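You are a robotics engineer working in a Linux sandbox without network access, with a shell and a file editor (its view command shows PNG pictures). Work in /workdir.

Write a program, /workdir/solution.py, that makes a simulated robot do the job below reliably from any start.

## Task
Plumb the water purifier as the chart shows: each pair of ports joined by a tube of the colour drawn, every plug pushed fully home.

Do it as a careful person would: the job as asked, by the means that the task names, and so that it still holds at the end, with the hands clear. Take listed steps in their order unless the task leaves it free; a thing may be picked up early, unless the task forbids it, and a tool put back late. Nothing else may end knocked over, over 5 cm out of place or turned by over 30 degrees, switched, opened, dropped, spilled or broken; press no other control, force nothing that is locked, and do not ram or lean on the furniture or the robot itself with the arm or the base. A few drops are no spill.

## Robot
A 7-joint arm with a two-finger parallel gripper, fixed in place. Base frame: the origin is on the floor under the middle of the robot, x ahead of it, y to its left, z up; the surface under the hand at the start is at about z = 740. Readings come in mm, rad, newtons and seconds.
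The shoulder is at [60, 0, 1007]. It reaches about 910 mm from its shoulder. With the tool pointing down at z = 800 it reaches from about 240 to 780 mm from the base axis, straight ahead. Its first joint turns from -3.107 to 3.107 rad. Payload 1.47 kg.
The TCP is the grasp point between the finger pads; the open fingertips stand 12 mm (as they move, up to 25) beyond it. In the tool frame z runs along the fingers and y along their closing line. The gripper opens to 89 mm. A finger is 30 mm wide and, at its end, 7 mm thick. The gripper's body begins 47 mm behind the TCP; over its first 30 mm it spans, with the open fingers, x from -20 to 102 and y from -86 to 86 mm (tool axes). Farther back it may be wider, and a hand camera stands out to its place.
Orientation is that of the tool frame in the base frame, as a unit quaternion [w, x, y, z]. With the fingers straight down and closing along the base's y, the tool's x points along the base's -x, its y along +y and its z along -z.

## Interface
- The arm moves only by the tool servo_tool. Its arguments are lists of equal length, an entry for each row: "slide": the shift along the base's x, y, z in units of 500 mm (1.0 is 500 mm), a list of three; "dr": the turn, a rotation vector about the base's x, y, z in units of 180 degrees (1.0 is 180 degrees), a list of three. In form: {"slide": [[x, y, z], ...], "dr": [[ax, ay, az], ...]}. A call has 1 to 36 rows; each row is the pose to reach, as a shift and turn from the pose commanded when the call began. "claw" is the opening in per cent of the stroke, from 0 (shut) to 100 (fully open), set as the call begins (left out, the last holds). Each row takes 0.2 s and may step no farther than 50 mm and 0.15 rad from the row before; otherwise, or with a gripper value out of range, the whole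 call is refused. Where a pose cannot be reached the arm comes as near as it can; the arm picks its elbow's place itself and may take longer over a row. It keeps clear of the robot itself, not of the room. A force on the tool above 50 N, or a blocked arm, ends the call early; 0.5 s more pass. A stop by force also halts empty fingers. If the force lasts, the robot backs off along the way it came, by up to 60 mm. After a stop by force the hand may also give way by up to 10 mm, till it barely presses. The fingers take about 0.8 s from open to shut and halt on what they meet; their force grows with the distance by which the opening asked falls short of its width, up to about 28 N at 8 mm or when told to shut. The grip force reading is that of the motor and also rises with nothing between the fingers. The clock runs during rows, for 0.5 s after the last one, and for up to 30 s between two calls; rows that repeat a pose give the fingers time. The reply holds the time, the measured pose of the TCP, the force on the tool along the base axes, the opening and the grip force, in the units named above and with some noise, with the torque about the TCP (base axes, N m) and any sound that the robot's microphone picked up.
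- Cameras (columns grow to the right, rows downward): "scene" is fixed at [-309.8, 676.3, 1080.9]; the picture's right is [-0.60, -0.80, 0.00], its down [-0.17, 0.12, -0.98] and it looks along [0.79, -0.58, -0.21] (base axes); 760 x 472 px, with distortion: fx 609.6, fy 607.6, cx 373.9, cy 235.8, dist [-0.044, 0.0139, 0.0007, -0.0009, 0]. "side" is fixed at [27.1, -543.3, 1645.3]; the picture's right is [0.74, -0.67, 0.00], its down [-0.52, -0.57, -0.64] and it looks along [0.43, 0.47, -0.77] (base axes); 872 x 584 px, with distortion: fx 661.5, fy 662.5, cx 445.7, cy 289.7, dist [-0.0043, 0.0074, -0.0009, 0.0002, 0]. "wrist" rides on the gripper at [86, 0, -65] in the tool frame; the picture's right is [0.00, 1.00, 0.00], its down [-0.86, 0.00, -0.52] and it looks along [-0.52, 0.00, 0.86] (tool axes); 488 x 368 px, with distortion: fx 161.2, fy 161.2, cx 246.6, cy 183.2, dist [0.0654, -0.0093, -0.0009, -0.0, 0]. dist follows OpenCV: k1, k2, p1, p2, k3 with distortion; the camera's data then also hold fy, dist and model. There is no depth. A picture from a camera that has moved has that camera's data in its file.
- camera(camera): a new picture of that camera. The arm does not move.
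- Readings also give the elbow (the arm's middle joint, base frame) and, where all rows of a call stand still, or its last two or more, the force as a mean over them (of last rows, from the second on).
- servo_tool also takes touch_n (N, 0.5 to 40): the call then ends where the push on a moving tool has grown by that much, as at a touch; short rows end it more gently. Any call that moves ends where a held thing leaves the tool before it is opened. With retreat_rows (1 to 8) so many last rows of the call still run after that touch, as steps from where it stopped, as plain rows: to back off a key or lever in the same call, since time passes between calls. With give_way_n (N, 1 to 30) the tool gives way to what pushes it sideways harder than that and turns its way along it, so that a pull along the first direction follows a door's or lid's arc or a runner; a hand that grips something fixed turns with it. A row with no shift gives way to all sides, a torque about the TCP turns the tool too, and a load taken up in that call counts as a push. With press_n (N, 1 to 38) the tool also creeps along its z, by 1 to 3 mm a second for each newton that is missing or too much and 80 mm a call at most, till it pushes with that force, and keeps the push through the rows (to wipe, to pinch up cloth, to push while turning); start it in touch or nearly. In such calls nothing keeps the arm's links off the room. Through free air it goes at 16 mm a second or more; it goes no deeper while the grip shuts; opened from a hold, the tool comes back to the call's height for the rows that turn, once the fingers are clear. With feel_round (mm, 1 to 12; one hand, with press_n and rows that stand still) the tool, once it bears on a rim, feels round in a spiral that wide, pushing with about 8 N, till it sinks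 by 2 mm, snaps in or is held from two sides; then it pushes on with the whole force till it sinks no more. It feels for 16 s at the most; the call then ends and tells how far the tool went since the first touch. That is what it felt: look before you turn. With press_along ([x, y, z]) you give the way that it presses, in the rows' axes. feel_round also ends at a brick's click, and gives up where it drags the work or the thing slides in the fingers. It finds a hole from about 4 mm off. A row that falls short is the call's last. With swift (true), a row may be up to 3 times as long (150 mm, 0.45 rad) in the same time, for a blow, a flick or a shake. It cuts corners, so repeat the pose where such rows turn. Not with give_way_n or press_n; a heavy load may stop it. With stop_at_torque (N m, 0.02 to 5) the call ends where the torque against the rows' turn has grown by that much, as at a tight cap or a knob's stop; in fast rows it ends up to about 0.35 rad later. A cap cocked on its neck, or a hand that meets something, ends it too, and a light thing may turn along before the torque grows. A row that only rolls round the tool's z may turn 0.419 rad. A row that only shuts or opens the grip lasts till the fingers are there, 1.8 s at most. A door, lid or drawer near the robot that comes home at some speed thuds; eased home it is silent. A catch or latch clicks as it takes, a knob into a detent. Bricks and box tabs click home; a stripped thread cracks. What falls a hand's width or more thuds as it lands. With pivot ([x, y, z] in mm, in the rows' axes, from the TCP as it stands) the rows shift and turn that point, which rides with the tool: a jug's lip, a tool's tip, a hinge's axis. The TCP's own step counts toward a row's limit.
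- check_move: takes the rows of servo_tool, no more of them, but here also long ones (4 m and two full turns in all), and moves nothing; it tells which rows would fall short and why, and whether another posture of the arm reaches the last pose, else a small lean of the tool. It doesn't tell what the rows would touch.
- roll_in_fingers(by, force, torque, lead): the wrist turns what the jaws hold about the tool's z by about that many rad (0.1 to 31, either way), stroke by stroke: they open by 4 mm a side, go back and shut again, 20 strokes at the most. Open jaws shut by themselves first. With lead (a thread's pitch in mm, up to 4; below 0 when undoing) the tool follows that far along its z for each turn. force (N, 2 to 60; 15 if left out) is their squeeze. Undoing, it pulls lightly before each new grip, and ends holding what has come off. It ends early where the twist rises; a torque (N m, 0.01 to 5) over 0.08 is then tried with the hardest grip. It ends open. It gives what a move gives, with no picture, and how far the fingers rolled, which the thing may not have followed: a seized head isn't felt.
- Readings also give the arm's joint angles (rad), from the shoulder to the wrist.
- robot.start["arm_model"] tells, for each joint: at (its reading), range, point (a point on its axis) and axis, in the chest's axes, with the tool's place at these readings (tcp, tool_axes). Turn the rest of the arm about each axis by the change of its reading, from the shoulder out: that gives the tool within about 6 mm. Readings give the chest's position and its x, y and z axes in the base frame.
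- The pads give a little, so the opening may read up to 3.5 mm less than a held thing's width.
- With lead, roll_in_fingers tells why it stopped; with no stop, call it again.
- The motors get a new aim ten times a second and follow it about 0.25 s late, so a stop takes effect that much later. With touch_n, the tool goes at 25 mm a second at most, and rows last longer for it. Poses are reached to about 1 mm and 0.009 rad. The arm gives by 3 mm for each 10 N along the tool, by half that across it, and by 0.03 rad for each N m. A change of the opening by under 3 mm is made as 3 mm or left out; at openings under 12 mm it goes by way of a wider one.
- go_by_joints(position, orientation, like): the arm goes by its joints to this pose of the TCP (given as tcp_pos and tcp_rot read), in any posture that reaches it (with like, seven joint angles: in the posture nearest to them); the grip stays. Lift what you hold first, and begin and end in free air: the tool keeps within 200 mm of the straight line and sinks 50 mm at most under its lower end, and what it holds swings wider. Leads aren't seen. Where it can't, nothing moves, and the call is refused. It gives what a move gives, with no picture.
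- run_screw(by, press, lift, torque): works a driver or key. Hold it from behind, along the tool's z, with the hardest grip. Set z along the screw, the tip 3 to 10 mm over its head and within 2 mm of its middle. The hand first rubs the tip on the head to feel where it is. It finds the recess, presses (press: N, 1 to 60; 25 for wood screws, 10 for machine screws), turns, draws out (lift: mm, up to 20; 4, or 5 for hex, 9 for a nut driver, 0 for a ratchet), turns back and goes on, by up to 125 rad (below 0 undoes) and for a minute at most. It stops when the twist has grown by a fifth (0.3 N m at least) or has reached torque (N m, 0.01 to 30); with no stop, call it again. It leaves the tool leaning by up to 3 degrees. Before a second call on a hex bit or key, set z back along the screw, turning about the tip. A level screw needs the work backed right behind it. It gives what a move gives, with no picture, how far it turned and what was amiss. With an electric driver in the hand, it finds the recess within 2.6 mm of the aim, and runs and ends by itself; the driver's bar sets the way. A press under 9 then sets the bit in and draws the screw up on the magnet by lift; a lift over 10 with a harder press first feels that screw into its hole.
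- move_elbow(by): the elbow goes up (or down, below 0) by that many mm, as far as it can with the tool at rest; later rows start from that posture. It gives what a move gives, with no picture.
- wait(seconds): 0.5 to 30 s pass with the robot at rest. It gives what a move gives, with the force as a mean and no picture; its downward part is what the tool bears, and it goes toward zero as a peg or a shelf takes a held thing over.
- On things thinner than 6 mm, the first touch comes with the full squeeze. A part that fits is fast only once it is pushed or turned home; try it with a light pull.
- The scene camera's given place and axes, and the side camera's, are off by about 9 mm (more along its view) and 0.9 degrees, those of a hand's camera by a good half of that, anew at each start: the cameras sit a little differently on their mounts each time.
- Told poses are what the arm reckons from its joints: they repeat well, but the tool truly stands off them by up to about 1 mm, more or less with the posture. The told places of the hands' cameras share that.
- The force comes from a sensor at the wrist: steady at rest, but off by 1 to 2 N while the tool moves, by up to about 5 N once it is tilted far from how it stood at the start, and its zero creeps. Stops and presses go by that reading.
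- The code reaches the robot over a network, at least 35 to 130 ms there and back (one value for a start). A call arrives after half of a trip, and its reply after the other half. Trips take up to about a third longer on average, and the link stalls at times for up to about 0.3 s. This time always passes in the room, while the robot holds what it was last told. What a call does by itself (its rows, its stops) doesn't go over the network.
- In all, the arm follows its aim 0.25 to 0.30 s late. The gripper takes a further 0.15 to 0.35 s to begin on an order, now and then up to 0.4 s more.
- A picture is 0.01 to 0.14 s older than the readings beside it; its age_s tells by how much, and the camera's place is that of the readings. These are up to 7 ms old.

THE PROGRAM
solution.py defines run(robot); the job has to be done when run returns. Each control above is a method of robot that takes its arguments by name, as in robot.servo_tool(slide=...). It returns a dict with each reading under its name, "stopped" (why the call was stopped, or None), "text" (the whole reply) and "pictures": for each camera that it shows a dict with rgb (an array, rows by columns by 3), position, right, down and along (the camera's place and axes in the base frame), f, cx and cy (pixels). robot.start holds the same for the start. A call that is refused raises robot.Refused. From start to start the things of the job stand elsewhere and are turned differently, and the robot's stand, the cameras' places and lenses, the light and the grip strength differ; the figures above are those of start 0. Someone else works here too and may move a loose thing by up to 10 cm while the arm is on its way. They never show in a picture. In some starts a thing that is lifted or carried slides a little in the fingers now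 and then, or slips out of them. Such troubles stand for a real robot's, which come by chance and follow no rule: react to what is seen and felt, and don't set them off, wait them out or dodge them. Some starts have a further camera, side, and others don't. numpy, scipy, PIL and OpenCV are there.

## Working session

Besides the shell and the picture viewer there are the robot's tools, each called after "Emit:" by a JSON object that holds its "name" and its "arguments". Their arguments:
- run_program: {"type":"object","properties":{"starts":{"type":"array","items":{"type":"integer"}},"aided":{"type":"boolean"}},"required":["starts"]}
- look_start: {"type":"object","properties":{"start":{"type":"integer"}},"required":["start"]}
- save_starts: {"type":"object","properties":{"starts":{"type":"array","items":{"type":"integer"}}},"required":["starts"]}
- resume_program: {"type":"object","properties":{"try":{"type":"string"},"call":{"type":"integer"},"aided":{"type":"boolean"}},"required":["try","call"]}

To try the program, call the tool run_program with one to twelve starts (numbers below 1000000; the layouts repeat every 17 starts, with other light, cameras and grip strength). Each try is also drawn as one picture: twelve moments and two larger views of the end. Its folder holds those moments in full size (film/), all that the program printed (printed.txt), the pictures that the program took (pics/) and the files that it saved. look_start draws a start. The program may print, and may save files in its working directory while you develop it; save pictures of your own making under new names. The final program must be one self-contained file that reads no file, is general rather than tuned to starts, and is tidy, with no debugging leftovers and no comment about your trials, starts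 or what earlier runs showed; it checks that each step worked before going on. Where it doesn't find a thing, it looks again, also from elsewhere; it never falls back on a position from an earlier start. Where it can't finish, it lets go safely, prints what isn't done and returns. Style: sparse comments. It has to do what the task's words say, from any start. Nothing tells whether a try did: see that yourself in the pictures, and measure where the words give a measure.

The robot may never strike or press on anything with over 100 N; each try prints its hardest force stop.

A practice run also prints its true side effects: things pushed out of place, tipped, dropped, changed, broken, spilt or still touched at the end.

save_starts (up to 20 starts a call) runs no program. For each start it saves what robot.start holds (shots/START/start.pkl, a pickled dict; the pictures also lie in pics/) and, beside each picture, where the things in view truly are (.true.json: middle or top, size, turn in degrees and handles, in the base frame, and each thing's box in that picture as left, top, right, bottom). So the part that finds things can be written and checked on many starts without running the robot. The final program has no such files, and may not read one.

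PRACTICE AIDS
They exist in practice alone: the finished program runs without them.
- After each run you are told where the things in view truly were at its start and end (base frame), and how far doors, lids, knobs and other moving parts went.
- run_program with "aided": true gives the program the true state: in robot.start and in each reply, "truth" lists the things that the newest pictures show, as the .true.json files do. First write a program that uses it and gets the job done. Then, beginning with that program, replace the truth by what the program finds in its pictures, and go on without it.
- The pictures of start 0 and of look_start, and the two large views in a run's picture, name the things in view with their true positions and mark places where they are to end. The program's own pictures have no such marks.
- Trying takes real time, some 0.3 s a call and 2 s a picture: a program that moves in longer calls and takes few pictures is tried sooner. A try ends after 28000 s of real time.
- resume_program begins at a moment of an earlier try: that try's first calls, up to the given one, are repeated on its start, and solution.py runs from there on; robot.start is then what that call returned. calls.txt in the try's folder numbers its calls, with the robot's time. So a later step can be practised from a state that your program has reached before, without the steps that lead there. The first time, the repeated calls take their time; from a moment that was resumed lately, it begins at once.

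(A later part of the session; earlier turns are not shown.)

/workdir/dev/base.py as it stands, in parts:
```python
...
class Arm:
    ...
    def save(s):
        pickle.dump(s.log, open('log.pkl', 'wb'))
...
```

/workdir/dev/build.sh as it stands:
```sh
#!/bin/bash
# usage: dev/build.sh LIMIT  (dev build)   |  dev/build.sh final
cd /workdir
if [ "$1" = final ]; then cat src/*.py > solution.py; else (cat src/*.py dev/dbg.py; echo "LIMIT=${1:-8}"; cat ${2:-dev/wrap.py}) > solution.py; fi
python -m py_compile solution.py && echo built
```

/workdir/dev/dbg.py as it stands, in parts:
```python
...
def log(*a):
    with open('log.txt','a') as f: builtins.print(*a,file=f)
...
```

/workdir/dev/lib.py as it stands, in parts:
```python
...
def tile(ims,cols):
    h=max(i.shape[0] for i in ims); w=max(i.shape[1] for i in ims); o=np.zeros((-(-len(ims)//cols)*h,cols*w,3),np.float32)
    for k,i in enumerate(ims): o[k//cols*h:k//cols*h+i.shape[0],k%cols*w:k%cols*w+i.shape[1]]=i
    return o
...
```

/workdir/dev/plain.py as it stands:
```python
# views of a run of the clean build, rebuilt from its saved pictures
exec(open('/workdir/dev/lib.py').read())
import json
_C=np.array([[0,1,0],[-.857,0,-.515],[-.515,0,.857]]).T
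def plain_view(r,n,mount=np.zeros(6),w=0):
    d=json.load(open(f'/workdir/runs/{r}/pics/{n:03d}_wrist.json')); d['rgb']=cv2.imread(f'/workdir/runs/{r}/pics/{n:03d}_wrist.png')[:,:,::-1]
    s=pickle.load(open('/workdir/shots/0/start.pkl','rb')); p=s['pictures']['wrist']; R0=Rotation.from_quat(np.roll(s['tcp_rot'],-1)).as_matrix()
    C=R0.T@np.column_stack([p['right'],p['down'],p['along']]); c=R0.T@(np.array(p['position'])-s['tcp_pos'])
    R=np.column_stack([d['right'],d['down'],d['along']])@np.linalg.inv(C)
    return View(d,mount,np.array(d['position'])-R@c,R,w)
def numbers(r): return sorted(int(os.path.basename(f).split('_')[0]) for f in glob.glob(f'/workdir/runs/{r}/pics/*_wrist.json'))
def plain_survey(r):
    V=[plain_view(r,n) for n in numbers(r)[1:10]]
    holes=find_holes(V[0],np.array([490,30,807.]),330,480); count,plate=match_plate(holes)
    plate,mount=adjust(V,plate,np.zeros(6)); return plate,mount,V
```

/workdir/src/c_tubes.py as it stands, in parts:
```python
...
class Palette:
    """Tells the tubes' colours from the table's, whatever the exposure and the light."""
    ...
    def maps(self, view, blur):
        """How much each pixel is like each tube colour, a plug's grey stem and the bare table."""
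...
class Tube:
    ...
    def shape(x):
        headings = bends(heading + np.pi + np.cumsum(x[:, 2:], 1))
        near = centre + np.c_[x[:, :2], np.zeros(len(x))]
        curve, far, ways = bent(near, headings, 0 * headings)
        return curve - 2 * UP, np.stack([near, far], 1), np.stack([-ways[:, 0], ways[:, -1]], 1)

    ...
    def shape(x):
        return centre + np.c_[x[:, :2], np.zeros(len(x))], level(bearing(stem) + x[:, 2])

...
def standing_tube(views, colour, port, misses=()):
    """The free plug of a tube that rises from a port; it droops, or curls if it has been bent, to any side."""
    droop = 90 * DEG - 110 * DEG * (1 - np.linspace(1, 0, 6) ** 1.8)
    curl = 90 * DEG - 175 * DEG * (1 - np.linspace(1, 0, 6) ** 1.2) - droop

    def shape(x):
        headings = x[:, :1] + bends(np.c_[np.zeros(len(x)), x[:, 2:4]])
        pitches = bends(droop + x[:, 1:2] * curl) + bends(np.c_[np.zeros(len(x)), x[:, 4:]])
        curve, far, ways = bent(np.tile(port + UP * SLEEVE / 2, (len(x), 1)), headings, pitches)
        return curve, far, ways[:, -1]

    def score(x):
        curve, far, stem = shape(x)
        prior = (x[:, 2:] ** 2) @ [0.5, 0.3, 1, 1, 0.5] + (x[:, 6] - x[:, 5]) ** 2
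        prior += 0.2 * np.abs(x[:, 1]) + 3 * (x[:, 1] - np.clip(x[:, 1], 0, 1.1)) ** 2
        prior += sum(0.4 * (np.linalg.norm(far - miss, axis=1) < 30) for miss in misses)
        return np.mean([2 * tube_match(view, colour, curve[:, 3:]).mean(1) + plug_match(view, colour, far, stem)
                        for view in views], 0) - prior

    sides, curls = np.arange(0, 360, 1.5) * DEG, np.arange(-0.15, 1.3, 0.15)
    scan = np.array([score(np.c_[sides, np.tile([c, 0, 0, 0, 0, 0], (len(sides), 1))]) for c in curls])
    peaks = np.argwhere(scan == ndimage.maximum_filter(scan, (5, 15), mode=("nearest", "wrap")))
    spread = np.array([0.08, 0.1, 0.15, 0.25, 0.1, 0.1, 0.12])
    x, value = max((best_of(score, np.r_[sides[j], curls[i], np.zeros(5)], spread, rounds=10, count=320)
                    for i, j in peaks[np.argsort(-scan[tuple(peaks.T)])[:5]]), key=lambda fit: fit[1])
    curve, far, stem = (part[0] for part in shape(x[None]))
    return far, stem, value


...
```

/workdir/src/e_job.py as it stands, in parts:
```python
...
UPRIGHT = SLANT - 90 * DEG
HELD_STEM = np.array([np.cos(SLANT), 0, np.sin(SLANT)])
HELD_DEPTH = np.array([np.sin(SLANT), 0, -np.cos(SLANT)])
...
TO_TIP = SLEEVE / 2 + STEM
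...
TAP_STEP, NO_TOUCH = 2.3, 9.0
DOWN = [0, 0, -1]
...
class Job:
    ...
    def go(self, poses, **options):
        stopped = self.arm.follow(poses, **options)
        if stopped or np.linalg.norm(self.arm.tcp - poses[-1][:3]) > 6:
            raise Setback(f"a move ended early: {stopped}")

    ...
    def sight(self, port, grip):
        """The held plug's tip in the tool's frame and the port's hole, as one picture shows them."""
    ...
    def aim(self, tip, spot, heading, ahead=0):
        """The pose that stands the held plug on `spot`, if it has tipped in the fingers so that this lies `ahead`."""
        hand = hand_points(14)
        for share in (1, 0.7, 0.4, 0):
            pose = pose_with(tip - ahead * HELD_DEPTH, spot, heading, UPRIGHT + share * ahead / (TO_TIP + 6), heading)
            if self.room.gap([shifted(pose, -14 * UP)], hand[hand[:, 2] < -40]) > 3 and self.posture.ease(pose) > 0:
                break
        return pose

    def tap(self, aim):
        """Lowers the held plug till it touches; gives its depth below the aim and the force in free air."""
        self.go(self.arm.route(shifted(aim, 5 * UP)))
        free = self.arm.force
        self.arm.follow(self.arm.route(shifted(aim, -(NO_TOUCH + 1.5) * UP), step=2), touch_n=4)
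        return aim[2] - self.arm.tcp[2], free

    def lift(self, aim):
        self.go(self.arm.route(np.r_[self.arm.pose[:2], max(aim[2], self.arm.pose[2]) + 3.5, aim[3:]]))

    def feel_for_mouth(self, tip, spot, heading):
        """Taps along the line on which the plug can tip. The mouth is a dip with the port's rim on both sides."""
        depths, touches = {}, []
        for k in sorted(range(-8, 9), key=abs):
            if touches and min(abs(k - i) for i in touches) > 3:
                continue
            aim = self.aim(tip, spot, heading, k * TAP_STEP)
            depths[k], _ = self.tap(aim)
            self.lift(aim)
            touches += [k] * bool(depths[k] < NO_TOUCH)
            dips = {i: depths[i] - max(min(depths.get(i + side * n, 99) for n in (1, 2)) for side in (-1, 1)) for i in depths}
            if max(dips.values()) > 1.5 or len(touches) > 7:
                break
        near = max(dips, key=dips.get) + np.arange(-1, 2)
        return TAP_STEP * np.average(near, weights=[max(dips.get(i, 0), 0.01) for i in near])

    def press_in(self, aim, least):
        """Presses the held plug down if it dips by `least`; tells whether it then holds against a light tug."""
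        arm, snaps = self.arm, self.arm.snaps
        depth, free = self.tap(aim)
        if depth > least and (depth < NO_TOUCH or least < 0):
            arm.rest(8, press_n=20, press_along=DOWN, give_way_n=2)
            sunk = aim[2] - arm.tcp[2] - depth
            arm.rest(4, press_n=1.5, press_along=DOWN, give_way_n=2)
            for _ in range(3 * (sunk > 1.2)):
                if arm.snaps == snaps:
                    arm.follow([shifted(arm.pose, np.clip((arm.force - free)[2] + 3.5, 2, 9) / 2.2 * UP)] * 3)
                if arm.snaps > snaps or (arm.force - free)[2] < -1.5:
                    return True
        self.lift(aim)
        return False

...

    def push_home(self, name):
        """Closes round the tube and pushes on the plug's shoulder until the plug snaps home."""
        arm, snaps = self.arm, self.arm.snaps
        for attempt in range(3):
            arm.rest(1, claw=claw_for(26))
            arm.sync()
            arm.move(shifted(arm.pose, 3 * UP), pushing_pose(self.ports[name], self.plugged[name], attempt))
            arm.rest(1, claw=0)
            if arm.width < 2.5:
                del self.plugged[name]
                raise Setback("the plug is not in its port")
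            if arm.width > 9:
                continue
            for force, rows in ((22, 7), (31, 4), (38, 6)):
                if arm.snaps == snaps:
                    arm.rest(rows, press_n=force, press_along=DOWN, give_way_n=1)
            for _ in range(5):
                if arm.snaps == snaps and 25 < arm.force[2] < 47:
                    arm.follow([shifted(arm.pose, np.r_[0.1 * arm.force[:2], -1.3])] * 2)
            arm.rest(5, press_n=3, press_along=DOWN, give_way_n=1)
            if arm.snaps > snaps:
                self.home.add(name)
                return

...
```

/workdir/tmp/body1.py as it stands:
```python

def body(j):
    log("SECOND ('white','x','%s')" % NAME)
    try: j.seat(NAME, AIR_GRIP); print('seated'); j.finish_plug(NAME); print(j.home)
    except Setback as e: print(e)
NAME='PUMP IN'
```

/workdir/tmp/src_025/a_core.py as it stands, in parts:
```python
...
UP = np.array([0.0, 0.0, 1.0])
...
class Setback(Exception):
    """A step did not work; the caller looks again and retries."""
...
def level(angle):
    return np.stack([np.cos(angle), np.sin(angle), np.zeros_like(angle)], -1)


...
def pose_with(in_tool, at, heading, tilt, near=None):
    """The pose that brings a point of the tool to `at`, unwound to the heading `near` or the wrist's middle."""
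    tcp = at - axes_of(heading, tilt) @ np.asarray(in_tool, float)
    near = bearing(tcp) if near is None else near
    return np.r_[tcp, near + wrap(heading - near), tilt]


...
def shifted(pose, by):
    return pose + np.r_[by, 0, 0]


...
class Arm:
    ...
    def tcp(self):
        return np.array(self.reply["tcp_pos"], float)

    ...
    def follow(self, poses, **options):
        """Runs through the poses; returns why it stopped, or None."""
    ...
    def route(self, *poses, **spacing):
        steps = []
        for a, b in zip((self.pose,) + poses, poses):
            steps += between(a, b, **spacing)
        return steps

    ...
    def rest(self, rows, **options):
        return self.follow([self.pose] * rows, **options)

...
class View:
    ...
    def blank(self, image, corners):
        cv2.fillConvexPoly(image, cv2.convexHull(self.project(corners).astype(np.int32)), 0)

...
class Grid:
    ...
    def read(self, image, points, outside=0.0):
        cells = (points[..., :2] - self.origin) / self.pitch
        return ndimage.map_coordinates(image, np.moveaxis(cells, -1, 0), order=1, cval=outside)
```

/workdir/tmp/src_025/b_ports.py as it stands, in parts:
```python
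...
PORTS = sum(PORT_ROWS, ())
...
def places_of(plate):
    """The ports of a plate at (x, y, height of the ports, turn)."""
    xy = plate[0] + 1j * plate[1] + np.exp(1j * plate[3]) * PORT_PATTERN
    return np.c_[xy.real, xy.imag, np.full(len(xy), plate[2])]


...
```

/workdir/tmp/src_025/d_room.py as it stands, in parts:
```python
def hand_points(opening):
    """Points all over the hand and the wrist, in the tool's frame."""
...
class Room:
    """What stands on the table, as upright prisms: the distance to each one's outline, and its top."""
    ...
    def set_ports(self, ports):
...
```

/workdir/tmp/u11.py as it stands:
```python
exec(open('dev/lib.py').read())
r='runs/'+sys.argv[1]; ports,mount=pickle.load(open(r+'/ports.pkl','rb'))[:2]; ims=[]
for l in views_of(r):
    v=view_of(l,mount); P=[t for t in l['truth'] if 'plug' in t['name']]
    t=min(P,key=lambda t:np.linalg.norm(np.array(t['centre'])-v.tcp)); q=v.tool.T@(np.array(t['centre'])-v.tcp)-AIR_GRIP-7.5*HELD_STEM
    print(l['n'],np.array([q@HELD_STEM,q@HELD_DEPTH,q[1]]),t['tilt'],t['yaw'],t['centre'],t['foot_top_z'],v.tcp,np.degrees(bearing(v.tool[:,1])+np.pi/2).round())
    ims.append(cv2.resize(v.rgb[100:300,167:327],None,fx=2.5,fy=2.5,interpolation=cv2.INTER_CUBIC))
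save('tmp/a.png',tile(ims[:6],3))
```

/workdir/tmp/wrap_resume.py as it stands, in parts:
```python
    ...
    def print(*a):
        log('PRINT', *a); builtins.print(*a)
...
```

```bash
cd /workdir; cat runs/025_start115/printed.txt | head; cat > tmp/u12.py <<'EOF'
exec(open('dev/plain.py').read())
r='025_start115'; plate,mount,V=plain_survey(r); ports=dict(zip(PORTS,places_of(plate))); pal=Palette(V,ports); port=ports['MEMBRANE IN']; room=Room(plate); room.set_ports(ports)
print(mount,plate)
_b=best_of
def best_of(*a,**k):
    o=_b(*a,**k); print('   ',o[0],round(o[1],2)); return o
v=plain_view(r,452,mount,89); v.maps=pal.maps(v,.3); v.blank(v.maps[1],room.cartridges); print(standing_tube([v],1,port))
ims=[v.rgb,np.dstack([v.maps[1]]*3)*255]+[plain_view(r,n,mount,89).rgb for n in (455,457)]
save('tmp/a.png',cv2.resize(tile(ims,2),None,fx=1.4,fy=1.4))
print([n for n in numbers(r) if 420<n<470])
EOF
python tmp/u12.py; sed -n 380,404p runs/025_start115/calls.txt | tr '\n' ';'
```

```text
retrying: the plug did not go in
retrying: the tube's free end had swung out of reach
retrying: the tube's free end had swung out of reach
retrying: the free plug was not seen clearly
retrying: the plug did not go in
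retrying: the free plug was not seen clearly
retrying: the tube's free end had swung out of reach
retrying: the free plug was not seen clearly
retrying: the tube's free end had swung out of reach
retrying: the free plug was not seen clearly
[ 0.18 -3.9  -4.28  0.    0.01 -0.  ] [373.   -11.76 806.78   0.05]
    [ 1.69  0.03 -0.02 -0.05 -0.06  0.01  0.02] 2.78
    [ 1.69  0.49 -0.01 -0.05 -0.21 -0.01 -0.03] 2.32
    [ 4.76  0.   -0.09 -0.03 -0.05  0.16 -0.11] 1.2
    [ 2.61  0.38 -0.19  0.56 -0.23  0.05 -0.09] 1.21
    [4.63 0.09 0.06 0.12 0.07 0.18 0.  ] 1.19
(array([385.49, 291.52, 880.55]), array([-0.07,  0.93, -0.35]), np.float64(2.7798638192508784))
[425, 427, 433, 452, 455, 457, 463]
380 621.3 s servo_tool;381 621.5 s camera;382 621.7 s check_move;383 624.4 s servo_tool;384 626.0 s servo_tool;385 627.5 s servo_tool;386 633.7 s servo_tool;387 633.8 s camera;388 634.7 s servo_tool;389 636.6 s servo_tool;390 639.0 s servo_tool;391 640.4 s servo_tool;392 641.7 s servo_tool;393 643.4 s servo_tool;394 645.1 s servo_tool;395 646.6 s servo_tool;396 648.7 s servo_tool;397 650.2 s servo_tool;398 652.1 s servo_tool;399 653.7 s servo_tool;400 655.6 s servo_tool;401 656.5 s servo_tool;402 660.3 s servo_tool;403 661.8 s servo_tool;404 666.9 s go_by_joints;
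```

View /workdir/tmp/a.png

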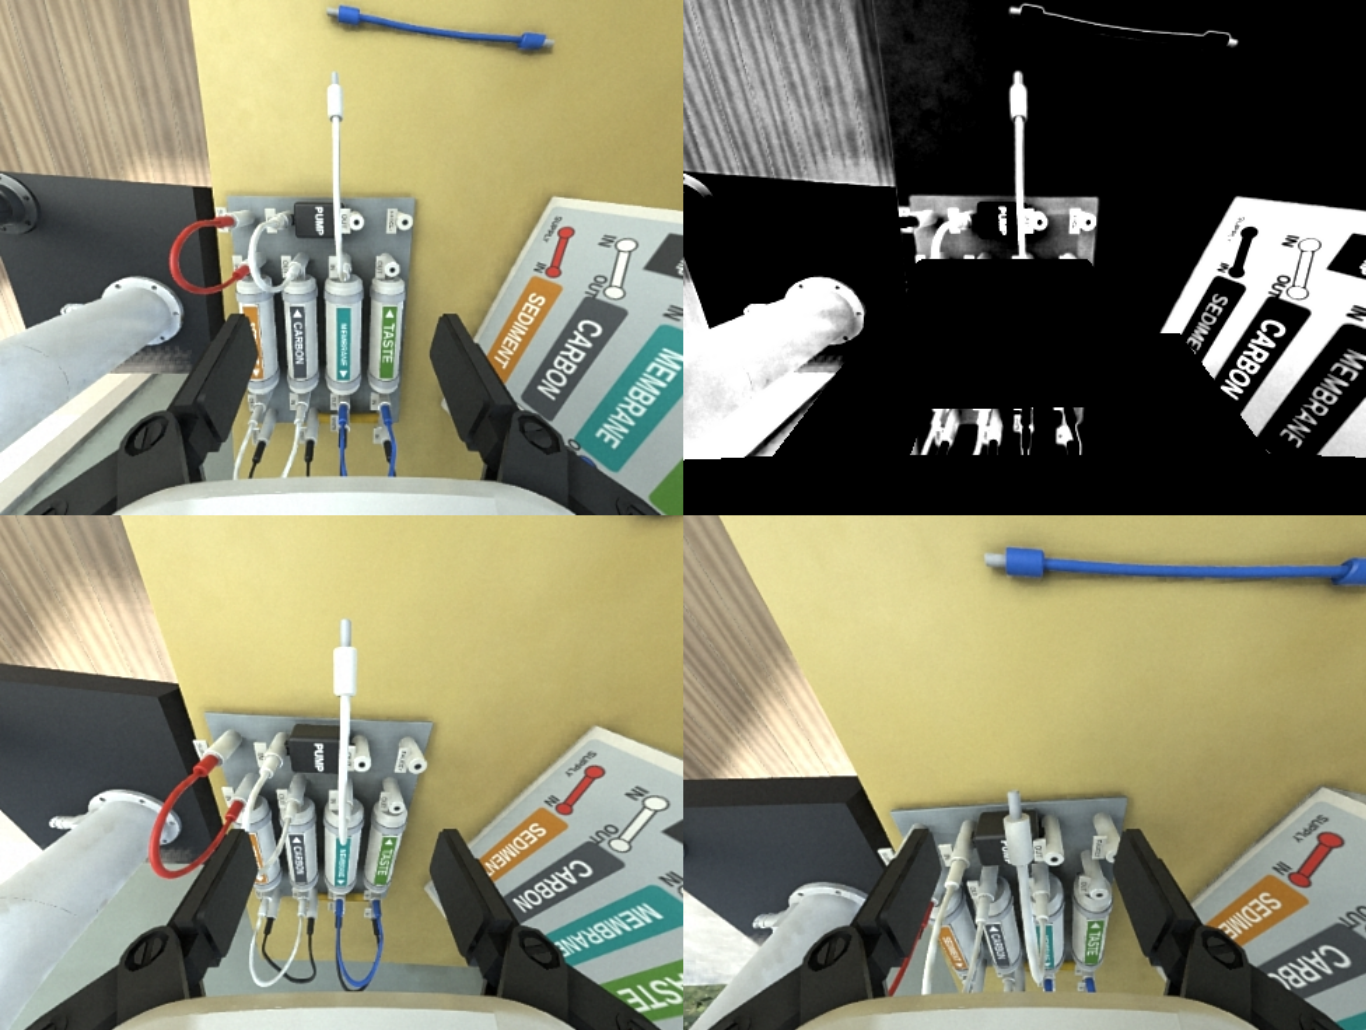

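```bash
cd /workdir; python - <<'EOF'
p='src/c_tubes.py'; s=open(p).read()
old=s[s.index("    spread = np.array([0.08, 0.1, 0.15, 0.25"):s.index("    curve, far, stem = (part[0] for part in shape(x[None]))\n    return far")]
new='''    peaks = {tuple(peak) for peak in peaks[np.argsort(-scan[tuple(peaks.T)])[:5]]} | {(i, np.argmax(scan[i])) for i in (1, 4, 7)}
    spread = np.array([0.08, 0.1, 0.15, 0.25, 0.1, 0.1, 0.12])
    x, value = max((best_of(score, np.r_[sides[j], curls[i], np.zeros(5)], spread, rounds=10, count=320) for i, j in peaks),
                   key=lambda fit: fit[1])
'''
s=s.replace(old,new); open(p,'w').write(s)
p='src/e_job.py'; s=open(p).read()
s=s.replace('''        hand = hand_points(14)
        for share in (1, 0.7, 0.4, 0):
            pose = pose_with(tip - ahead * HELD_DEPTH, spot, heading, UPRIGHT + share * ahead / (TO_TIP + 6), heading)
''','''        hand, lean = hand_points(14), ahead / (TO_TIP + 10)
        tip = tip - ahead * HELD_DEPTH - TO_TIP * (1 - np.cos(lean)) * HELD_STEM
        for share in (1, 0.7, 0.4, 0):
            pose = pose_with(tip, spot, heading, UPRIGHT + share * lean, heading)
''')
s=s.replace("sorted(range(-8, 9), key=abs)","sorted(range(-10, 11), key=abs)").replace("len(touches) > 7:","len(touches) > 10:")
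s=s.replace('''        near = max(dips, key=dips.get) + np.arange(-1, 2)
        return TAP_STEP * np.average(near, weights=[max(dips.get(i, 0), 0.01) for i in near])
''','''        near = max(dips, key=dips.get) + np.arange(-1, 2)
        weights = [max(dips.get(i, 0), 0) for i in near]
        return TAP_STEP * np.average(near, weights=weights) if max(weights) > 0.9 else None
''')
old=s[s.index("    def press_in(self, aim, least):"):s.index("    def push_home(self, name):")]
new='''    def press_in(self, aim, unsure):
        """Presses the held plug in, if `unsure` only where it dips; tells whether it then holds against a light tug."""
        arm, snaps = self.arm, self.arm.snaps
        depth, free = self.tap(aim)
        if not unsure or 3 < depth < NO_TOUCH:
            arm.rest(8, press_n=20, press_along=DOWN, give_way_n=2)
            sunk = aim[2] - arm.tcp[2] - depth
            arm.rest(4, press_n=1.5, press_along=DOWN, give_way_n=2)
            for _ in range(3 * (sunk > 1.2)):
                if arm.snaps == snaps:
                    arm.follow([shifted(arm.pose, np.clip((arm.force - free)[2] + 3.5, 2, 9) / 2.2 * UP)] * 3)
                if arm.snaps > snaps or (arm.force - free)[2] < -1.5:
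                    return True
        self.lift(aim)
        return False

    def seat(self, name, grip):
        heading, snaps = self.arm.pose[3], self.arm.snaps
        for attempt, aside in enumerate((0, 0, 0, 2.2, -2.2, 0)):
            tip, hole = self.sight(self.ports[name], grip)
            spot = hole + aside * level(heading + np.pi / 2)
            ahead = self.feel_for_mouth(tip, spot, heading) if attempt else -0.5
            if ahead is not None and self.press_in(self.aim(tip, spot, heading, ahead), unsure=not attempt):
                self.plugged[name], self.inspected = heading, False
                self.home |= {name} if self.arm.snaps > snaps else set()
                return
            self.go(self.arm.route(shifted(self.aim(tip, hole, heading), 14 * UP)))
        self.bad_headings.append((self.ports[name], heading))
        raise Setback("the plug did not go in")

'''
s=s.replace(old,new); open(p,'w').write(s)
p='dev/dbg.py'; s=open(p).read()
if 'Job.tap' not in s: s+='''
def _told(name):
    f = getattr(Job, name)
    def g(*a, **k):
        o = f(*a, **k); log('   ', name, None if o is None else np.round(o[0] if isinstance(o, tuple) else o, 1)); return o
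    setattr(Job, name, g)
for _n in ('tap', 'feel_for_mouth'): _told(_n)  # Job.tap
'''
open(p,'w').write(s)
EOF
python dev/mkresume.py 025_start105 tmp/body1.py && dev/build.sh 8 tmp/wrap_resume.py
```

```text
built
```

Emit:
{"name": "resume_program", "arguments": {"try": "025_start105", "call": 287, "aided": true}}

```text
start 105: the program ran to its end; ended at 612 s after 89 calls; force stops 0; side effects: none; picture: runs/034_start105/film.png
truly, at the start (base frame, mm): red tube middle [481.0, 220.0, 745.0]; red tube plug middle [357.0, 228.0, 747.0], turned -94.0 degrees; red tube plug middle [605.0, 211.0, 747.0], turned -94.0 degrees; white tube middle [544.0, -325.0, 745.0]; white tube plug middle [420.0, -336.0, 747.0], turned -85.0 degrees; white tube plug middle [668.0, -314.0, 747.0], turned -85.0 degrees; white tube middle [562.0, 229.0, 745.0]; white tube plug middle [438.0, 242.0, 747.0], turned -96.0 degrees; white tube plug middle [686.0, 216.0, 747.0], turned -96.0 degrees; white tube middle [485.0, 365.0, 747.0]; white tube plug middle [370.0, 319.0, 747.0], turned -68.0 degrees; white tube plug middle [598.0, 419.0, 747.0], turned -58.0 degrees; blue tube middle [618.0, -358.0, 745.0]; blue tube plug middle [494.0, -358.0, 747.0], turned -90.0 degrees; blue tube plug middle [743.0, -358.0, 747.0], turned -90.0 degrees; blue tube middle [592.0, 397.0, 745.0]
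truly, at the end (base frame, mm): red tube middle [481.0, 220.0, 745.0]; red tube plug middle [357.0, 228.0, 747.0], turned -94.0 degrees; red tube plug middle [605.0, 211.0, 747.0], turned -94.0 degrees; white tube middle [462.0, -177.0, 878.0]; white tube plug middle [498.0, -169.0, 812.0], turned 172.0 degrees; white tube plug middle [428.0, -171.0, 812.0], turned 5.0 degrees; white tube middle [480.0, 109.0, 879.0]; white tube plug middle [470.0, 143.0, 812.0], turned -152.0 degrees; white tube plug middle [489.0, 75.0, 812.0], turned -167.0 degrees; white tube middle [485.0, 365.0, 747.0]; white tube plug middle [370.0, 319.0, 747.0], turned -68.0 degrees; white tube plug middle [598.0, 419.0, 747.0], turned -58.0 degrees; blue tube middle [602.0, -172.0, 878.0]; blue tube plug middle [638.0, -164.0, 812.0], turned 177.0 degrees; blue tube plug middle [567.0, -166.0, 812.0], turned 5.0 degrees; blue tube middle [592.0, 397.0, 745.0]
seated
{'PUMP IN'}
```

```bash
cd /workdir; cut -c1-125 runs/034_start105/log.txt | sed 's/ q \[[^]]*\]*//' | grep -vE ' go servo|tap servo' | awk '/^ +tap/{printf "%s ",$2; next}{print}'; python tmp/u11.py 034_start105
```

```text
SECOND ('white','x','PUMP IN')
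1 sight pic
    hole_beside [470.72, 143.6, 806.68] 0.4099999964237213
    held_plug [-6.18, 1.6, 21.51]
3.1 4 press_in servo 8 {'press_n': 20, 'give_way_n': 2} t 494.8 [458.1, 163.0, 841.2] F [-1.9, 1.4, 17.2] w 14.0
5 press_in servo 4 {'press_n': 1.5, 'give_way_n': 2} t 496.3 [456.3, 159.7, 841.5] F [1.1, -0.6, 3.5] w 14.0
6 press_in servo 3  t 497.5 [456.3, 159.9, 843.7] F [1.0, -1.1, 0.6] w 14.0
7 press_in servo 3  t 498.8 [456.4, 159.9, 846.0] F [1.0, -1.0, 0.5] w 14.0
8 press_in servo 3  t 500.0 [456.2, 160.2, 846.8] F [0.9, -1.1, 0.5] w 14.0
11 sight pic
    hole_beside [470.67, 143.58, 806.46] 0.4300000071525574
    held_plug [-7.46, 1.6, 19.98]
1.8 10.6 1.3 11.4 1.0 9.8     feel_for_mouth -3.8
9.9 32 press_in servo 8 {'press_n': 20, 'give_way_n': 2} t 534.1 [460.6, 158.5, 830.3] F [-0.2, -2.1, 18.8] w 14.0
33 press_in servo 4 {'press_n': 1.5, 'give_way_n': 2} t 535.6 [459.6, 157.9, 830.8] F [3.5, -0.1, 2.2] w 14.0
34 press_in servo 3  t 536.9 [458.0, 157.2, 831.8] F [0.1, -0.3, 1.1] w 14.0
35 press_in servo 3  t 538.2 [458.9, 157.2, 833.7] F [1.0, -1.3, 0.2] w 14.0
36 press_in servo 3  t 539.4 [458.8, 157.1, 835.8] F [1.0, -1.5, 0.4] w 14.0
39 sight pic
    hole_beside [470.25, 143.31, 806.43] 0.4000000059604645
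    held_plug [-6.82, 1.2, 20.75]
4.3 10.4 2.7 11.4 2.0 10.7 1.7 1.7 2.8 5.5 5.6 2.4     feel_for_mouth 14.9
3.4 78 press_in servo 8 {'press_n': 20, 'give_way_n': 2} t 595.5 [460.3, 157.8, 841.6] F [-1.5, -1.7, 18.8] w 14.0
79 press_in servo 4 {'press_n': 1.5, 'give_way_n': 2} t 597.0 [459.9, 157.3, 841.8] F [1.2, -0.1, 3.4] w 14.0
80 press_in servo 3  t 598.2 [459.7, 157.1, 841.9] F [5.4, 0.6, -3.3] w 14.0
PRINT seated
81 push_home servo 1 {'claw': 29.27927927927928} t 600.1 [458.6, 156.1, 843.0] F [0.9, -1.1, 0.4] w 25.6
82 push_home servo 2  t 601.1 [464.3, 152.8, 864.5] F [0.7, -1.4, 0.4] w 25.6
83 push_home servo 1 {'claw': 0} t 602.6 [463.8, 153.3, 863.8] F [-0.1, -1.5, 0.5] w 5.2
84 push_home servo 7 {'press_n': 22, 'give_way_n': 1} t 604.7 [465.1, 153.9, 860.7] F [-1.3, -1.4, 21.3] w 5.2
85 push_home servo 4 {'press_n': 31, 'give_way_n': 1} t 606.1 [464.5, 154.4, 859.0] F [-0.7, -2.6, 28.9] w 5.2
86 push_home servo 6 {'press_n': 38, 'give_way_n': 1} t 608.0 [463.4, 154.5, 854.2] F [-1.2, -2.5, 37.6] w 5.2
87 push_home servo 5 {'press_n': 3, 'give_way_n': 1} t 609.7 [461.1, 152.3, 856.7] F [3.2, 1.2, 5.2] w 5.2
88 finish_plug servo 1 {'claw': 33.78378378378378} t 611.6 [459.0, 150.1, 852.5] F [0.9, -1.2, 0.7] w 30.0
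89 finish_plug servo 1  t 612.4 [441.9, 177.6, 875.1] F [1.0, -1.0, 0.6] w 30.0
PRINT {'PUMP IN'}
1 [-1.4  -6.68 -0.33] 10 -154.0 [474.0, 138.0, 842.0] [820.0, 863.0] [460.9 159.5 859.7] 122.0
11 [-2.25 -6.41 -0.39] 15 -153.0 [472.0, 137.0, 844.0] [822.0, 865.0] [459.3 158.4 860.9] 122.0
39 [-1.94 -6.73  0.23] 18 -153.0 [474.0, 137.0, 842.0] [820.0, 863.0] [460.4 158.3 859.1] 122.0
```

```bash
cd /workdir; python - <<'EOF'
p='src/e_job.py'; s=open(p).read()
s=s.replace("            depths[k], _ = self.tap(aim)\n","            depths[k] = min(self.tap(aim)[0], NO_TOUCH)\n")
open(p,'w').write(s)
EOF
dev/build.sh 8
```

```text
built
```

Emit:
{"name": "run_program", "arguments": {"starts": [104,106,107,108,111,112,113,114], "aided": true}}

```text
start 104: the program ran to its end; ended at 876 s after 576 calls; force stops 4, the hardest at 50 N; side effects: none; picture: runs/035_start104/film.png
truly, at the start (base frame, mm): red tube middle [404.0, 420.0, 745.0]; red tube plug middle [280.0, 416.0, 747.0], turned -89.0 degrees; red tube plug middle [529.0, 423.0, 747.0], turned -89.0 degrees; white tube middle [411.0, -129.0, 745.0]; white tube plug middle [287.0, -123.0, 747.0], turned -93.0 degrees; white tube plug middle [536.0, -136.0, 747.0], turned -93.0 degrees; white tube middle [415.0, 472.0, 745.0]; white tube plug middle [291.0, 466.0, 747.0], turned -87.0 degrees; white tube plug middle [540.0, 477.0, 747.0], turned -87.0 degrees; white tube middle [483.0, 564.0, 748.0]; white tube plug middle [370.0, 616.0, 747.0], turned -117.0 degrees; white tube plug middle [598.0, 515.0, 747.0], turned -112.0 degrees; blue tube middle [444.0, -168.0, 745.0]; blue tube plug middle [319.0, -165.0, 747.0], turned -91.0 degrees; blue tube plug middle [568.0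, -172.0, 747.0], turned -92.0 degrees; blue tube middle [430.0, 568.0, 745.0]
truly, at the end (base frame, mm): red tube middle [252.0, 283.0, 879.0]; red tube plug middle [243.0, 317.0, 812.0], turned -172.0 degrees; red tube plug middle [262.0, 249.0, 812.0], turned -159.0 degrees; white tube middle [316.0, 1.0, 878.0]; white tube plug middle [351.0, 12.0, 812.0], turned -174.0 degrees; white tube plug middle [281.0, 6.0, 812.0], turned 5.0 degrees; white tube middle [406.0, 296.0, 879.0]; white tube plug middle [413.0, 330.0, 812.0], turned 142.0 degrees; white tube plug middle [401.0, 260.0, 812.0], turned -160.0 degrees; white tube middle [317.0, 288.0, 879.0]; white tube plug middle [309.0, 322.0, 812.0], turned 109.0 degrees; white tube plug middle [332.0, 255.0, 812.0], turned -85.0 degrees; blue tube middle [455.0, 12.0, 878.0]; blue tube plug middle [491.0, 23.0, 812.0], turned -175.0 degrees; blue tube plug middle [420.0, 17.0, 812.0], turned 3.0 degrees; blue tube middle [475.0, 301.0, 879.0]
retrying: a move ended early: stopped in row 6: the held thing left the tool; the commanded pose is now the measured one
retrying: a move ended early: stopped in row 19: the held thing left the tool; the commanded pose is now the measured one

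start 106: the program ran to its end; ended at 878 s after 586 calls; force stops 1, the hardest at 50 N; side effects: none; picture: runs/035_start106/film.png
truly, at the start (base frame, mm): red tube middle [533.0, 273.0, 745.0]; red tube plug middle [409.0, 280.0, 747.0], turned -93.0 degrees; red tube plug middle [657.0, 267.0, 747.0], turned -93.0 degrees; white tube middle [501.0, -278.0, 745.0]; white tube plug middle [376.0, -282.0, 747.0], turned -88.0 degrees; white tube plug middle [625.0, -275.0, 747.0], turned -88.0 degrees; white tube middle [465.0, 297.0, 745.0]; white tube plug middle [341.0, 301.0, 747.0], turned -92.0 degrees; white tube plug middle [590.0, 294.0, 747.0], turned -92.0 degrees; white tube middle [584.0, 331.0, 745.0]; white tube plug middle [459.0, 332.0, 747.0], turned -91.0 degrees; white tube plug middle [708.0, 329.0, 747.0], turned -91.0 degrees; blue tube middle [585.0, -369.0, 745.0]; blue tube plug middle [472.0, -421.0, 747.0], turned -65.0 degrees; blue tube plug middle [700.0, -321.0, 747.0], turned -68.0 degrees; blue tube middle [616.0, 414.0, 745.0]
truly, at the end (base frame, mm): red tube middle [420.0, 175.0, 879.0]; red tube plug middle [415.0, 209.0, 812.0], turned -172.0 degrees; red tube plug middle [424.0, 140.0, 812.0], turned -177.0 degrees; white tube middle [440.0, -115.0, 877.0]; white tube plug middle [476.0, -108.0, 812.0], turned -179.0 degrees; white tube plug middle [406.0, -103.0, 812.0], turned -3.0 degrees; white tube middle [576.0, 163.0, 879.0]; white tube plug middle [585.0, 197.0, 812.0], turned -177.0 degrees; white tube plug middle [563.0, 130.0, 812.0], turned 178.0 degrees; white tube middle [488.0, 171.0, 879.0]; white tube plug middle [481.0, 205.0, 812.0], turned -160.0 degrees; white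 tube plug middle [493.0, 135.0, 812.0], turned 179.0 degrees; blue tube middle [579.0, -124.0, 878.0]; blue tube plug middle [616.0, -118.0, 812.0], turned 176.0 degrees; blue tube plug middle [545.0, -113.0, 812.0], turned -9.0 degrees; blue tube middle [642.0, 160.0, 879.0]

start 107: the program ran to its end; ended at 775 s after 513 calls; force stops 4, the hardest at 50 N; side effects: none; picture: runs/035_start107/film.png
truly, at the start (base frame, mm): red tube middle [512.0, 369.0, 745.0]; red tube plug middle [388.0, 378.0, 747.0], turned -94.0 degrees; red tube plug middle [636.0, 360.0, 747.0], turned -94.0 degrees; white tube middle [586.0, -170.0, 745.0]; white tube plug middle [462.0, -177.0, 747.0], turned -87.0 degrees; white tube plug middle [711.0, -163.0, 747.0], turned -87.0 degrees; white tube middle [517.0, 414.0, 745.0]; white tube plug middle [392.0, 410.0, 747.0], turned -88.0 degrees; white tube plug middle [641.0, 417.0, 747.0], turned -88.0 degrees; white tube middle [569.0, 461.0, 745.0]; white tube plug middle [444.0, 457.0, 747.0], turned -89.0 degrees; white tube plug middle [693.0, 463.0, 747.0], turned -89.0 degrees; blue tube middle [526.0, -209.0, 745.0]; blue tube plug middle [402.0, -216.0, 747.0], turned -87.0 degrees; blue tube plug middle [650.0, -201.0, 747.0], turned -87.0 degrees; blue tube middle [585.0, 509.0, 745.0]
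truly, at the end (base frame, mm): red tube middle [372.0, 245.0, 879.0]; red tube plug middle [365.0, 279.0, 812.0], turned -156.0 degrees; red tube plug middle [377.0, 210.0, 812.0], turned -176.0 degrees; white tube middle [406.0, -42.0, 878.0]; white tube plug middle [443.0, -35.0, 812.0], turned 176.0 degrees; white tube plug middle [372.0, -34.0, 812.0], turned -2.0 degrees; white tube middle [438.0, 243.0, 879.0]; white tube plug middle [431.0, 277.0, 812.0], turned 173.0 degrees; white tube plug middle [447.0, 208.0, 812.0], turned -179.0 degrees; white tube middle [526.0, 242.0, 879.0]; white tube plug middle [535.0, 275.0, 812.0], turned 177.0 degrees; white tube plug middle [517.0, 207.0, 812.0], turned -179.0 degrees; blue tube middle [546.0, -45.0, 878.0]; blue tube plug middle [583.0, -38.0, 812.0], turned 177.0 degrees; blue tube plug middle [512.0, -37.0, 812.0], turned -2.0 degrees; blue tube middle [595.0, 240.0, 879.0]

start 108: the program ran to its end; ended at 1064 s after 715 calls; force stops 1, the hardest at 50 N; side effects: none; picture: runs/035_start108/film.png
truly, at the start (base frame, mm): red tube middle [442.0, 421.0, 745.0]; red tube plug middle [317.0, 429.0, 747.0], turned -94.0 degrees; red tube plug middle [566.0, 412.0, 747.0], turned -94.0 degrees; white tube middle [534.0, -117.0, 745.0]; white tube plug middle [413.0, -145.0, 747.0], turned -77.0 degrees; white tube plug middle [655.0, -87.0, 747.0], turned -76.0 degrees; white tube middle [435.0, 463.0, 745.0]; white tube plug middle [310.0, 467.0, 747.0], turned -92.0 degrees; white tube plug middle [559.0, 458.0, 747.0], turned -92.0 degrees; white tube middle [481.0, 517.0, 745.0]; white tube plug middle [357.0, 506.0, 747.0], turned -85.0 degrees; white tube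 plug middle [605.0, 528.0, 747.0], turned -85.0 degrees; blue tube middle [469.0, -91.0, 745.0]; blue tube plug middle [344.0, -91.0, 747.0], turned -90.0 degrees; blue tube plug middle [593.0, -90.0, 747.0], turned -89.0 degrees; blue tube middle [412.0, 607.0, 745.0]
truly, at the end (base frame, mm): red tube middle [343.0, 322.0, 879.0]; red tube plug middle [347.0, 286.0, 812.0], turned -7.0 degrees; red tube plug middle [336.0, 355.0, 812.0], turned 25.0 degrees; white tube middle [373.0, 33.0, 878.0]; white tube plug middle [410.0, 40.0, 812.0], turned 173.0 degrees; white tube plug middle [339.0, 43.0, 812.0], turned 0.0 degrees; white tube middle [408.0, 318.0, 879.0]; white tube plug middle [402.0, 353.0, 812.0], turned 158.0 degrees; white tube plug middle [417.0, 284.0, 812.0], turned -159.0 degrees; white tube middle [497.0, 316.0, 879.0]; white tube plug middle [506.0, 350.0, 812.0], turned -176.0 degrees; white tube plug middle [487.0, 282.0, 812.0], turned 178.0 degrees; blue tube middle [469.0, -91.0, 745.0]; blue tube plug middle [344.0, -91.0, 747.0], turned -90.0 degrees; blue tube plug middle [593.0, -90.0, 747.0], turned -89.0 degrees; blue tube middle [566.0, 314.0, 879.0]
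retrying: a tube cannot be reached
retrying: a tube cannot be reached
retrying: a move ended early: stopped in row 8: the held thing left the tool; the commanded pose is now the measured one
retrying: the fingers met something on the way down
retrying: a move ended early: stopped in row 4: the held thing left the tool; the commanded pose is now the measured one
retrying: a tube cannot be reached
retrying: a tube cannot be reached
retrying: a tube cannot be reached
retrying: a tube cannot be reached
retrying: a tube cannot be reached
retrying: a tube cannot be reached
retrying: the tube is no longer where it lay
retrying: a tube cannot be reached
not done: the blue tube from MEMBRANE OUT to TASTE IN

start 111: the program ran to its end; ended at 1486 s after 893 calls; force stops 1, the hardest at 50 N; side effects: none; picture: runs/035_start111/film.png
truly, at the start (base frame, mm): red tube middle [653.0, 230.0, 745.0]; red tube plug middle [536.0, 190.0, 747.0], turned -72.0 degrees; red tube plug middle [768.0, 278.0, 747.0], turned -67.0 degrees; white tube middle [585.0, -316.0, 745.0]; white tube plug middle [460.0, -316.0, 747.0], turned -90.0 degrees; white tube plug middle [709.0, -317.0, 747.0], turned -90.0 degrees; white tube middle [604.0, 295.0, 749.0]; white tube plug middle [482.0, 271.0, 747.0], turned 101.0 degrees; white tube plug middle [725.0, 326.0, 747.0], turned 102.0 degrees; white tube middle [658.0, 253.0, 748.0]; white tube plug middle [595.0, 361.0, 747.0], turned -153.0 degrees; white tube plug middle [717.0, 143.0, 749.0], turned -156.0 degrees; blue tube middle [613.0, -371.0, 745.0]; blue tube plug middle [488.0, -376.0, 747.0], turned -87.0 degrees; blue tube plug middle [737.0, -365.0, 747.0], turned -87.0 degrees; blue tube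 middle [600.0, 377.0, 745.0]
truly, at the end (base frame, mm): red tube middle [407.0, 155.0, 879.0]; red tube plug middle [397.0, 188.0, 812.0], turned 162.0 degrees; red tube plug middle [418.0, 121.0, 812.0], turned -123.0 degrees; white tube middle [481.0, -125.0, 878.0]; white tube plug middle [516.0, -113.0, 812.0], turned 177.0 degrees; white tube plug middle [446.0, -121.0, 812.0], turned 8.0 degrees; white tube middle [488.0, 175.0, 873.0]; white tube plug middle [463.0, 195.0, 813.0], turned 84.0 degrees; white tube plug middle [488.0, 130.0, 812.0], turned -40.0 degrees; white tube middle [501.0, 170.0, 840.0]; white tube plug middle [557.0, 138.0, 812.0], turned 34.0 degrees; white tube plug middle [422.0, 175.0, 766.0], turned 90.0 degrees; blue tube middle [620.0, -109.0, 878.0]; blue tube plug middle [655.0, -97.0, 812.0], turned -180.0 degrees; blue tube plug middle [585.0, -105.0, 812.0], turned 10.0 degrees; blue tube middle [627.0, 186.0, 880.0]
retrying: the tube's free end had swung out of reach
retrying: the tube's free end had swung out of reach
retrying: the tube's free end had swung out of reach
retrying: no way to bend the tube to its second port
retrying: the tube's free end was not found
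retrying: the tube's free end had swung out of reach
retrying: the tube's free end was not found
retrying: the tube's free end had swung out of reach
retrying: the tube's free end had swung out of reach
retrying: the tube's free end was not found
retrying: the tube's free end had swung out of reach
not done: the white tube from MEMBRANE IN to PUMP OUT

start 112: the program ran to its end; ended at 912 s after 609 calls; force stops 3, the hardest at 50 N; side effects: none; picture: runs/035_start112/film.png
truly, at the start (base frame, mm): red tube middle [432.0, 414.0, 745.0]; red tube plug middle [308.0, 414.0, 747.0], turned -90.0 degrees; red tube plug middle [557.0, 413.0, 747.0], turned -90.0 degrees; white tube middle [546.0, -115.0, 745.0]; white tube plug middle [423.0, -95.0, 747.0], turned -99.0 degrees; white tube plug middle [669.0, -135.0, 747.0], turned -99.0 degrees; white tube middle [520.0, 470.0, 745.0]; white tube plug middle [396.0, 482.0, 747.0], turned -96.0 degrees; white tube plug middle [644.0, 457.0, 747.0], turned -96.0 degrees; white tube middle [495.0, 514.0, 745.0]; white tube plug middle [372.0, 528.0, 747.0], turned -96.0 degrees; white tube plug middle [619.0, 500.0, 747.0], turned -96.0 degrees; blue tube middle [448.0, -136.0, 745.0]; blue tube plug middle [331.0, -94.0, 747.0], turned -110.0 degrees; blue tube plug middle [565.0, -178.0, 747.0], turned -110.0 degrees; blue tube middle [494.0, 613.0, 745.0]
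truly, at the end (base frame, mm): red tube middle [406.0, 318.0, 879.0]; red tube plug middle [411.0, 283.0, 812.0], turned -3.0 degrees; red tube plug middle [399.0, 352.0, 812.0], turned 18.0 degrees; white tube middle [443.0, 30.0, 877.0]; white tube plug middle [479.0, 39.0, 812.0], turned -179.0 degrees; white tube plug middle [408.0, 39.0, 812.0], turned 1.0 degrees; white tube middle [474.0, 317.0, 879.0]; white tube plug middle [465.0, 351.0, 812.0], turned -154.0 degrees; white tube plug middle [481.0, 282.0, 812.0], turned -176.0 degrees; white tube middle [561.0, 316.0, 879.0]; white tube plug middle [569.0, 350.0, 812.0], turned -166.0 degrees; white tube plug middle [551.0, 281.0, 812.0], turned 177.0 degrees; blue tube middle [583.0, 29.0, 877.0]; blue tube plug middle [619.0, 37.0, 812.0], turned -176.0 degrees; blue tube plug middle [548.0, 38.0, 812.0], turned -2.0 degrees; blue tube middle [631.0, 316.0, 879.0]

start 113: the program ran to its end; ended at 844 s after 539 calls; force stops 5, the hardest at 52 N; side effects: none; picture: runs/035_start113/film.png
truly, at the start (base frame, mm): red tube middle [502.0, 358.0, 745.0]; red tube plug middle [377.0, 352.0, 747.0], turned -87.0 degrees; red tube plug middle [626.0, 364.0, 747.0], turned -87.0 degrees; white tube middle [517.0, -191.0, 745.0]; white tube plug middle [394.0, -173.0, 747.0], turned -98.0 degrees; white tube plug middle [640.0, -210.0, 747.0], turned -99.0 degrees; white tube middle [553.0, 417.0, 745.0]; white tube plug middle [431.0, 392.0, 747.0], turned -78.0 degrees; white tube plug middle [675.0, 443.0, 747.0], turned -78.0 degrees; white tube middle [525.0, 474.0, 745.0]; white tube plug middle [401.0, 471.0, 747.0], turned -89.0 degrees; white tube plug middle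 [650.0, 476.0, 747.0], turned -89.0 degrees; blue tube middle [444.0, -201.0, 745.0]; blue tube plug middle [322.0, -175.0, 747.0], turned -102.0 degrees; blue tube plug middle [566.0, -228.0, 747.0], turned -102.0 degrees; blue tube middle [440.0, 525.0, 745.0]
truly, at the end (base frame, mm): red tube middle [349.0, 238.0, 879.0]; red tube plug middle [343.0, 272.0, 812.0], turned -159.0 degrees; red tube plug middle [355.0, 203.0, 812.0], turned -175.0 degrees; white tube middle [385.0, -49.0, 878.0]; white tube plug middle [421.0, -42.0, 812.0], turned 174.0 degrees; white tube plug middle [350.0, -40.0, 812.0], turned 3.0 degrees; white tube middle [503.0, 236.0, 879.0]; white tube plug middle [513.0, 269.0, 812.0], turned 161.0 degrees; white tube plug middle [495.0, 201.0, 812.0], turned -179.0 degrees; white tube middle [416.0, 237.0, 879.0]; white tube plug middle [409.0, 271.0, 812.0], turned 168.0 degrees; white tube plug middle [425.0, 202.0, 812.0], turned -174.0 degrees; blue tube middle [524.0, -51.0, 878.0]; blue tube plug middle [561.0, -44.0, 812.0], turned 175.0 degrees; blue tube plug middle [490.0, -43.0, 812.0], turned 0.0 degrees; blue tube middle [571.0, 234.0, 879.0]

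start 114: the program ran to its end; ended at 982 s after 619 calls; force stops 2, the hardest at 50 N; side effects: none; picture: runs/035_start114/film.png
truly, at the start (base frame, mm): red tube middle [535.0, 345.0, 745.0]; red tube plug middle [411.0, 346.0, 747.0], turned -90.0 degrees; red tube plug middle [660.0, 345.0, 747.0], turned -90.0 degrees; white tube middle [555.0, -323.0, 748.0]; white tube plug middle [565.0, -199.0, 747.0], turned -97.0 degrees; white tube plug middle [537.0, -446.0, 747.0], turned 163.0 degrees; white tube middle [578.0, 415.0, 745.0]; white tube plug middle [454.0, 401.0, 747.0], turned -83.0 degrees; white tube plug middle [702.0, 429.0, 747.0], turned -84.0 degrees; white tube middle [508.0, 426.0, 745.0]; white tube plug middle [384.0, 411.0, 747.0], turned -83.0 degrees; white tube plug middle [631.0, 441.0, 747.0], turned -83.0 degrees; blue tube middle [636.0, -313.0, 751.0]; blue tube plug middle [619.0, -436.0, 747.0], turned -9.0 degrees; blue tube plug middle [653.0, -190.0, 747.0], turned -7.0 degrees; blue tube middle [531.0, 554.0, 745.0]
truly, at the end (base frame, mm): red tube middle [462.0, 237.0, 879.0]; red tube plug middle [471.0, 203.0, 812.0], turned 4.0 degrees; red tube plug middle [453.0, 271.0, 812.0], turned 19.0 degrees; white tube middle [522.0, -42.0, 879.0]; white tube plug middle [487.0, -40.0, 812.0], turned -59.0 degrees; white tube plug middle [558.0, -35.0, 812.0], turned -131.0 degrees; white tube middle [530.0, 242.0, 879.0]; white tube plug middle [519.0, 275.0, 812.0], turned -154.0 degrees; white tube plug middle [541.0, 208.0, 812.0], turned -171.0 degrees; white tube middle [618.0, 247.0, 879.0]; white tube plug middle [623.0, 282.0, 812.0], turned -163.0 degrees; white tube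 plug middle [611.0, 213.0, 812.0], turned 179.0 degrees; blue tube middle [662.0, -35.0, 878.0]; blue tube plug middle [697.0, -26.0, 812.0], turned 154.0 degrees; blue tube plug middle [627.0, -31.0, 812.0], turned 28.0 degrees; blue tube middle [687.0, 253.0, 879.0]
```

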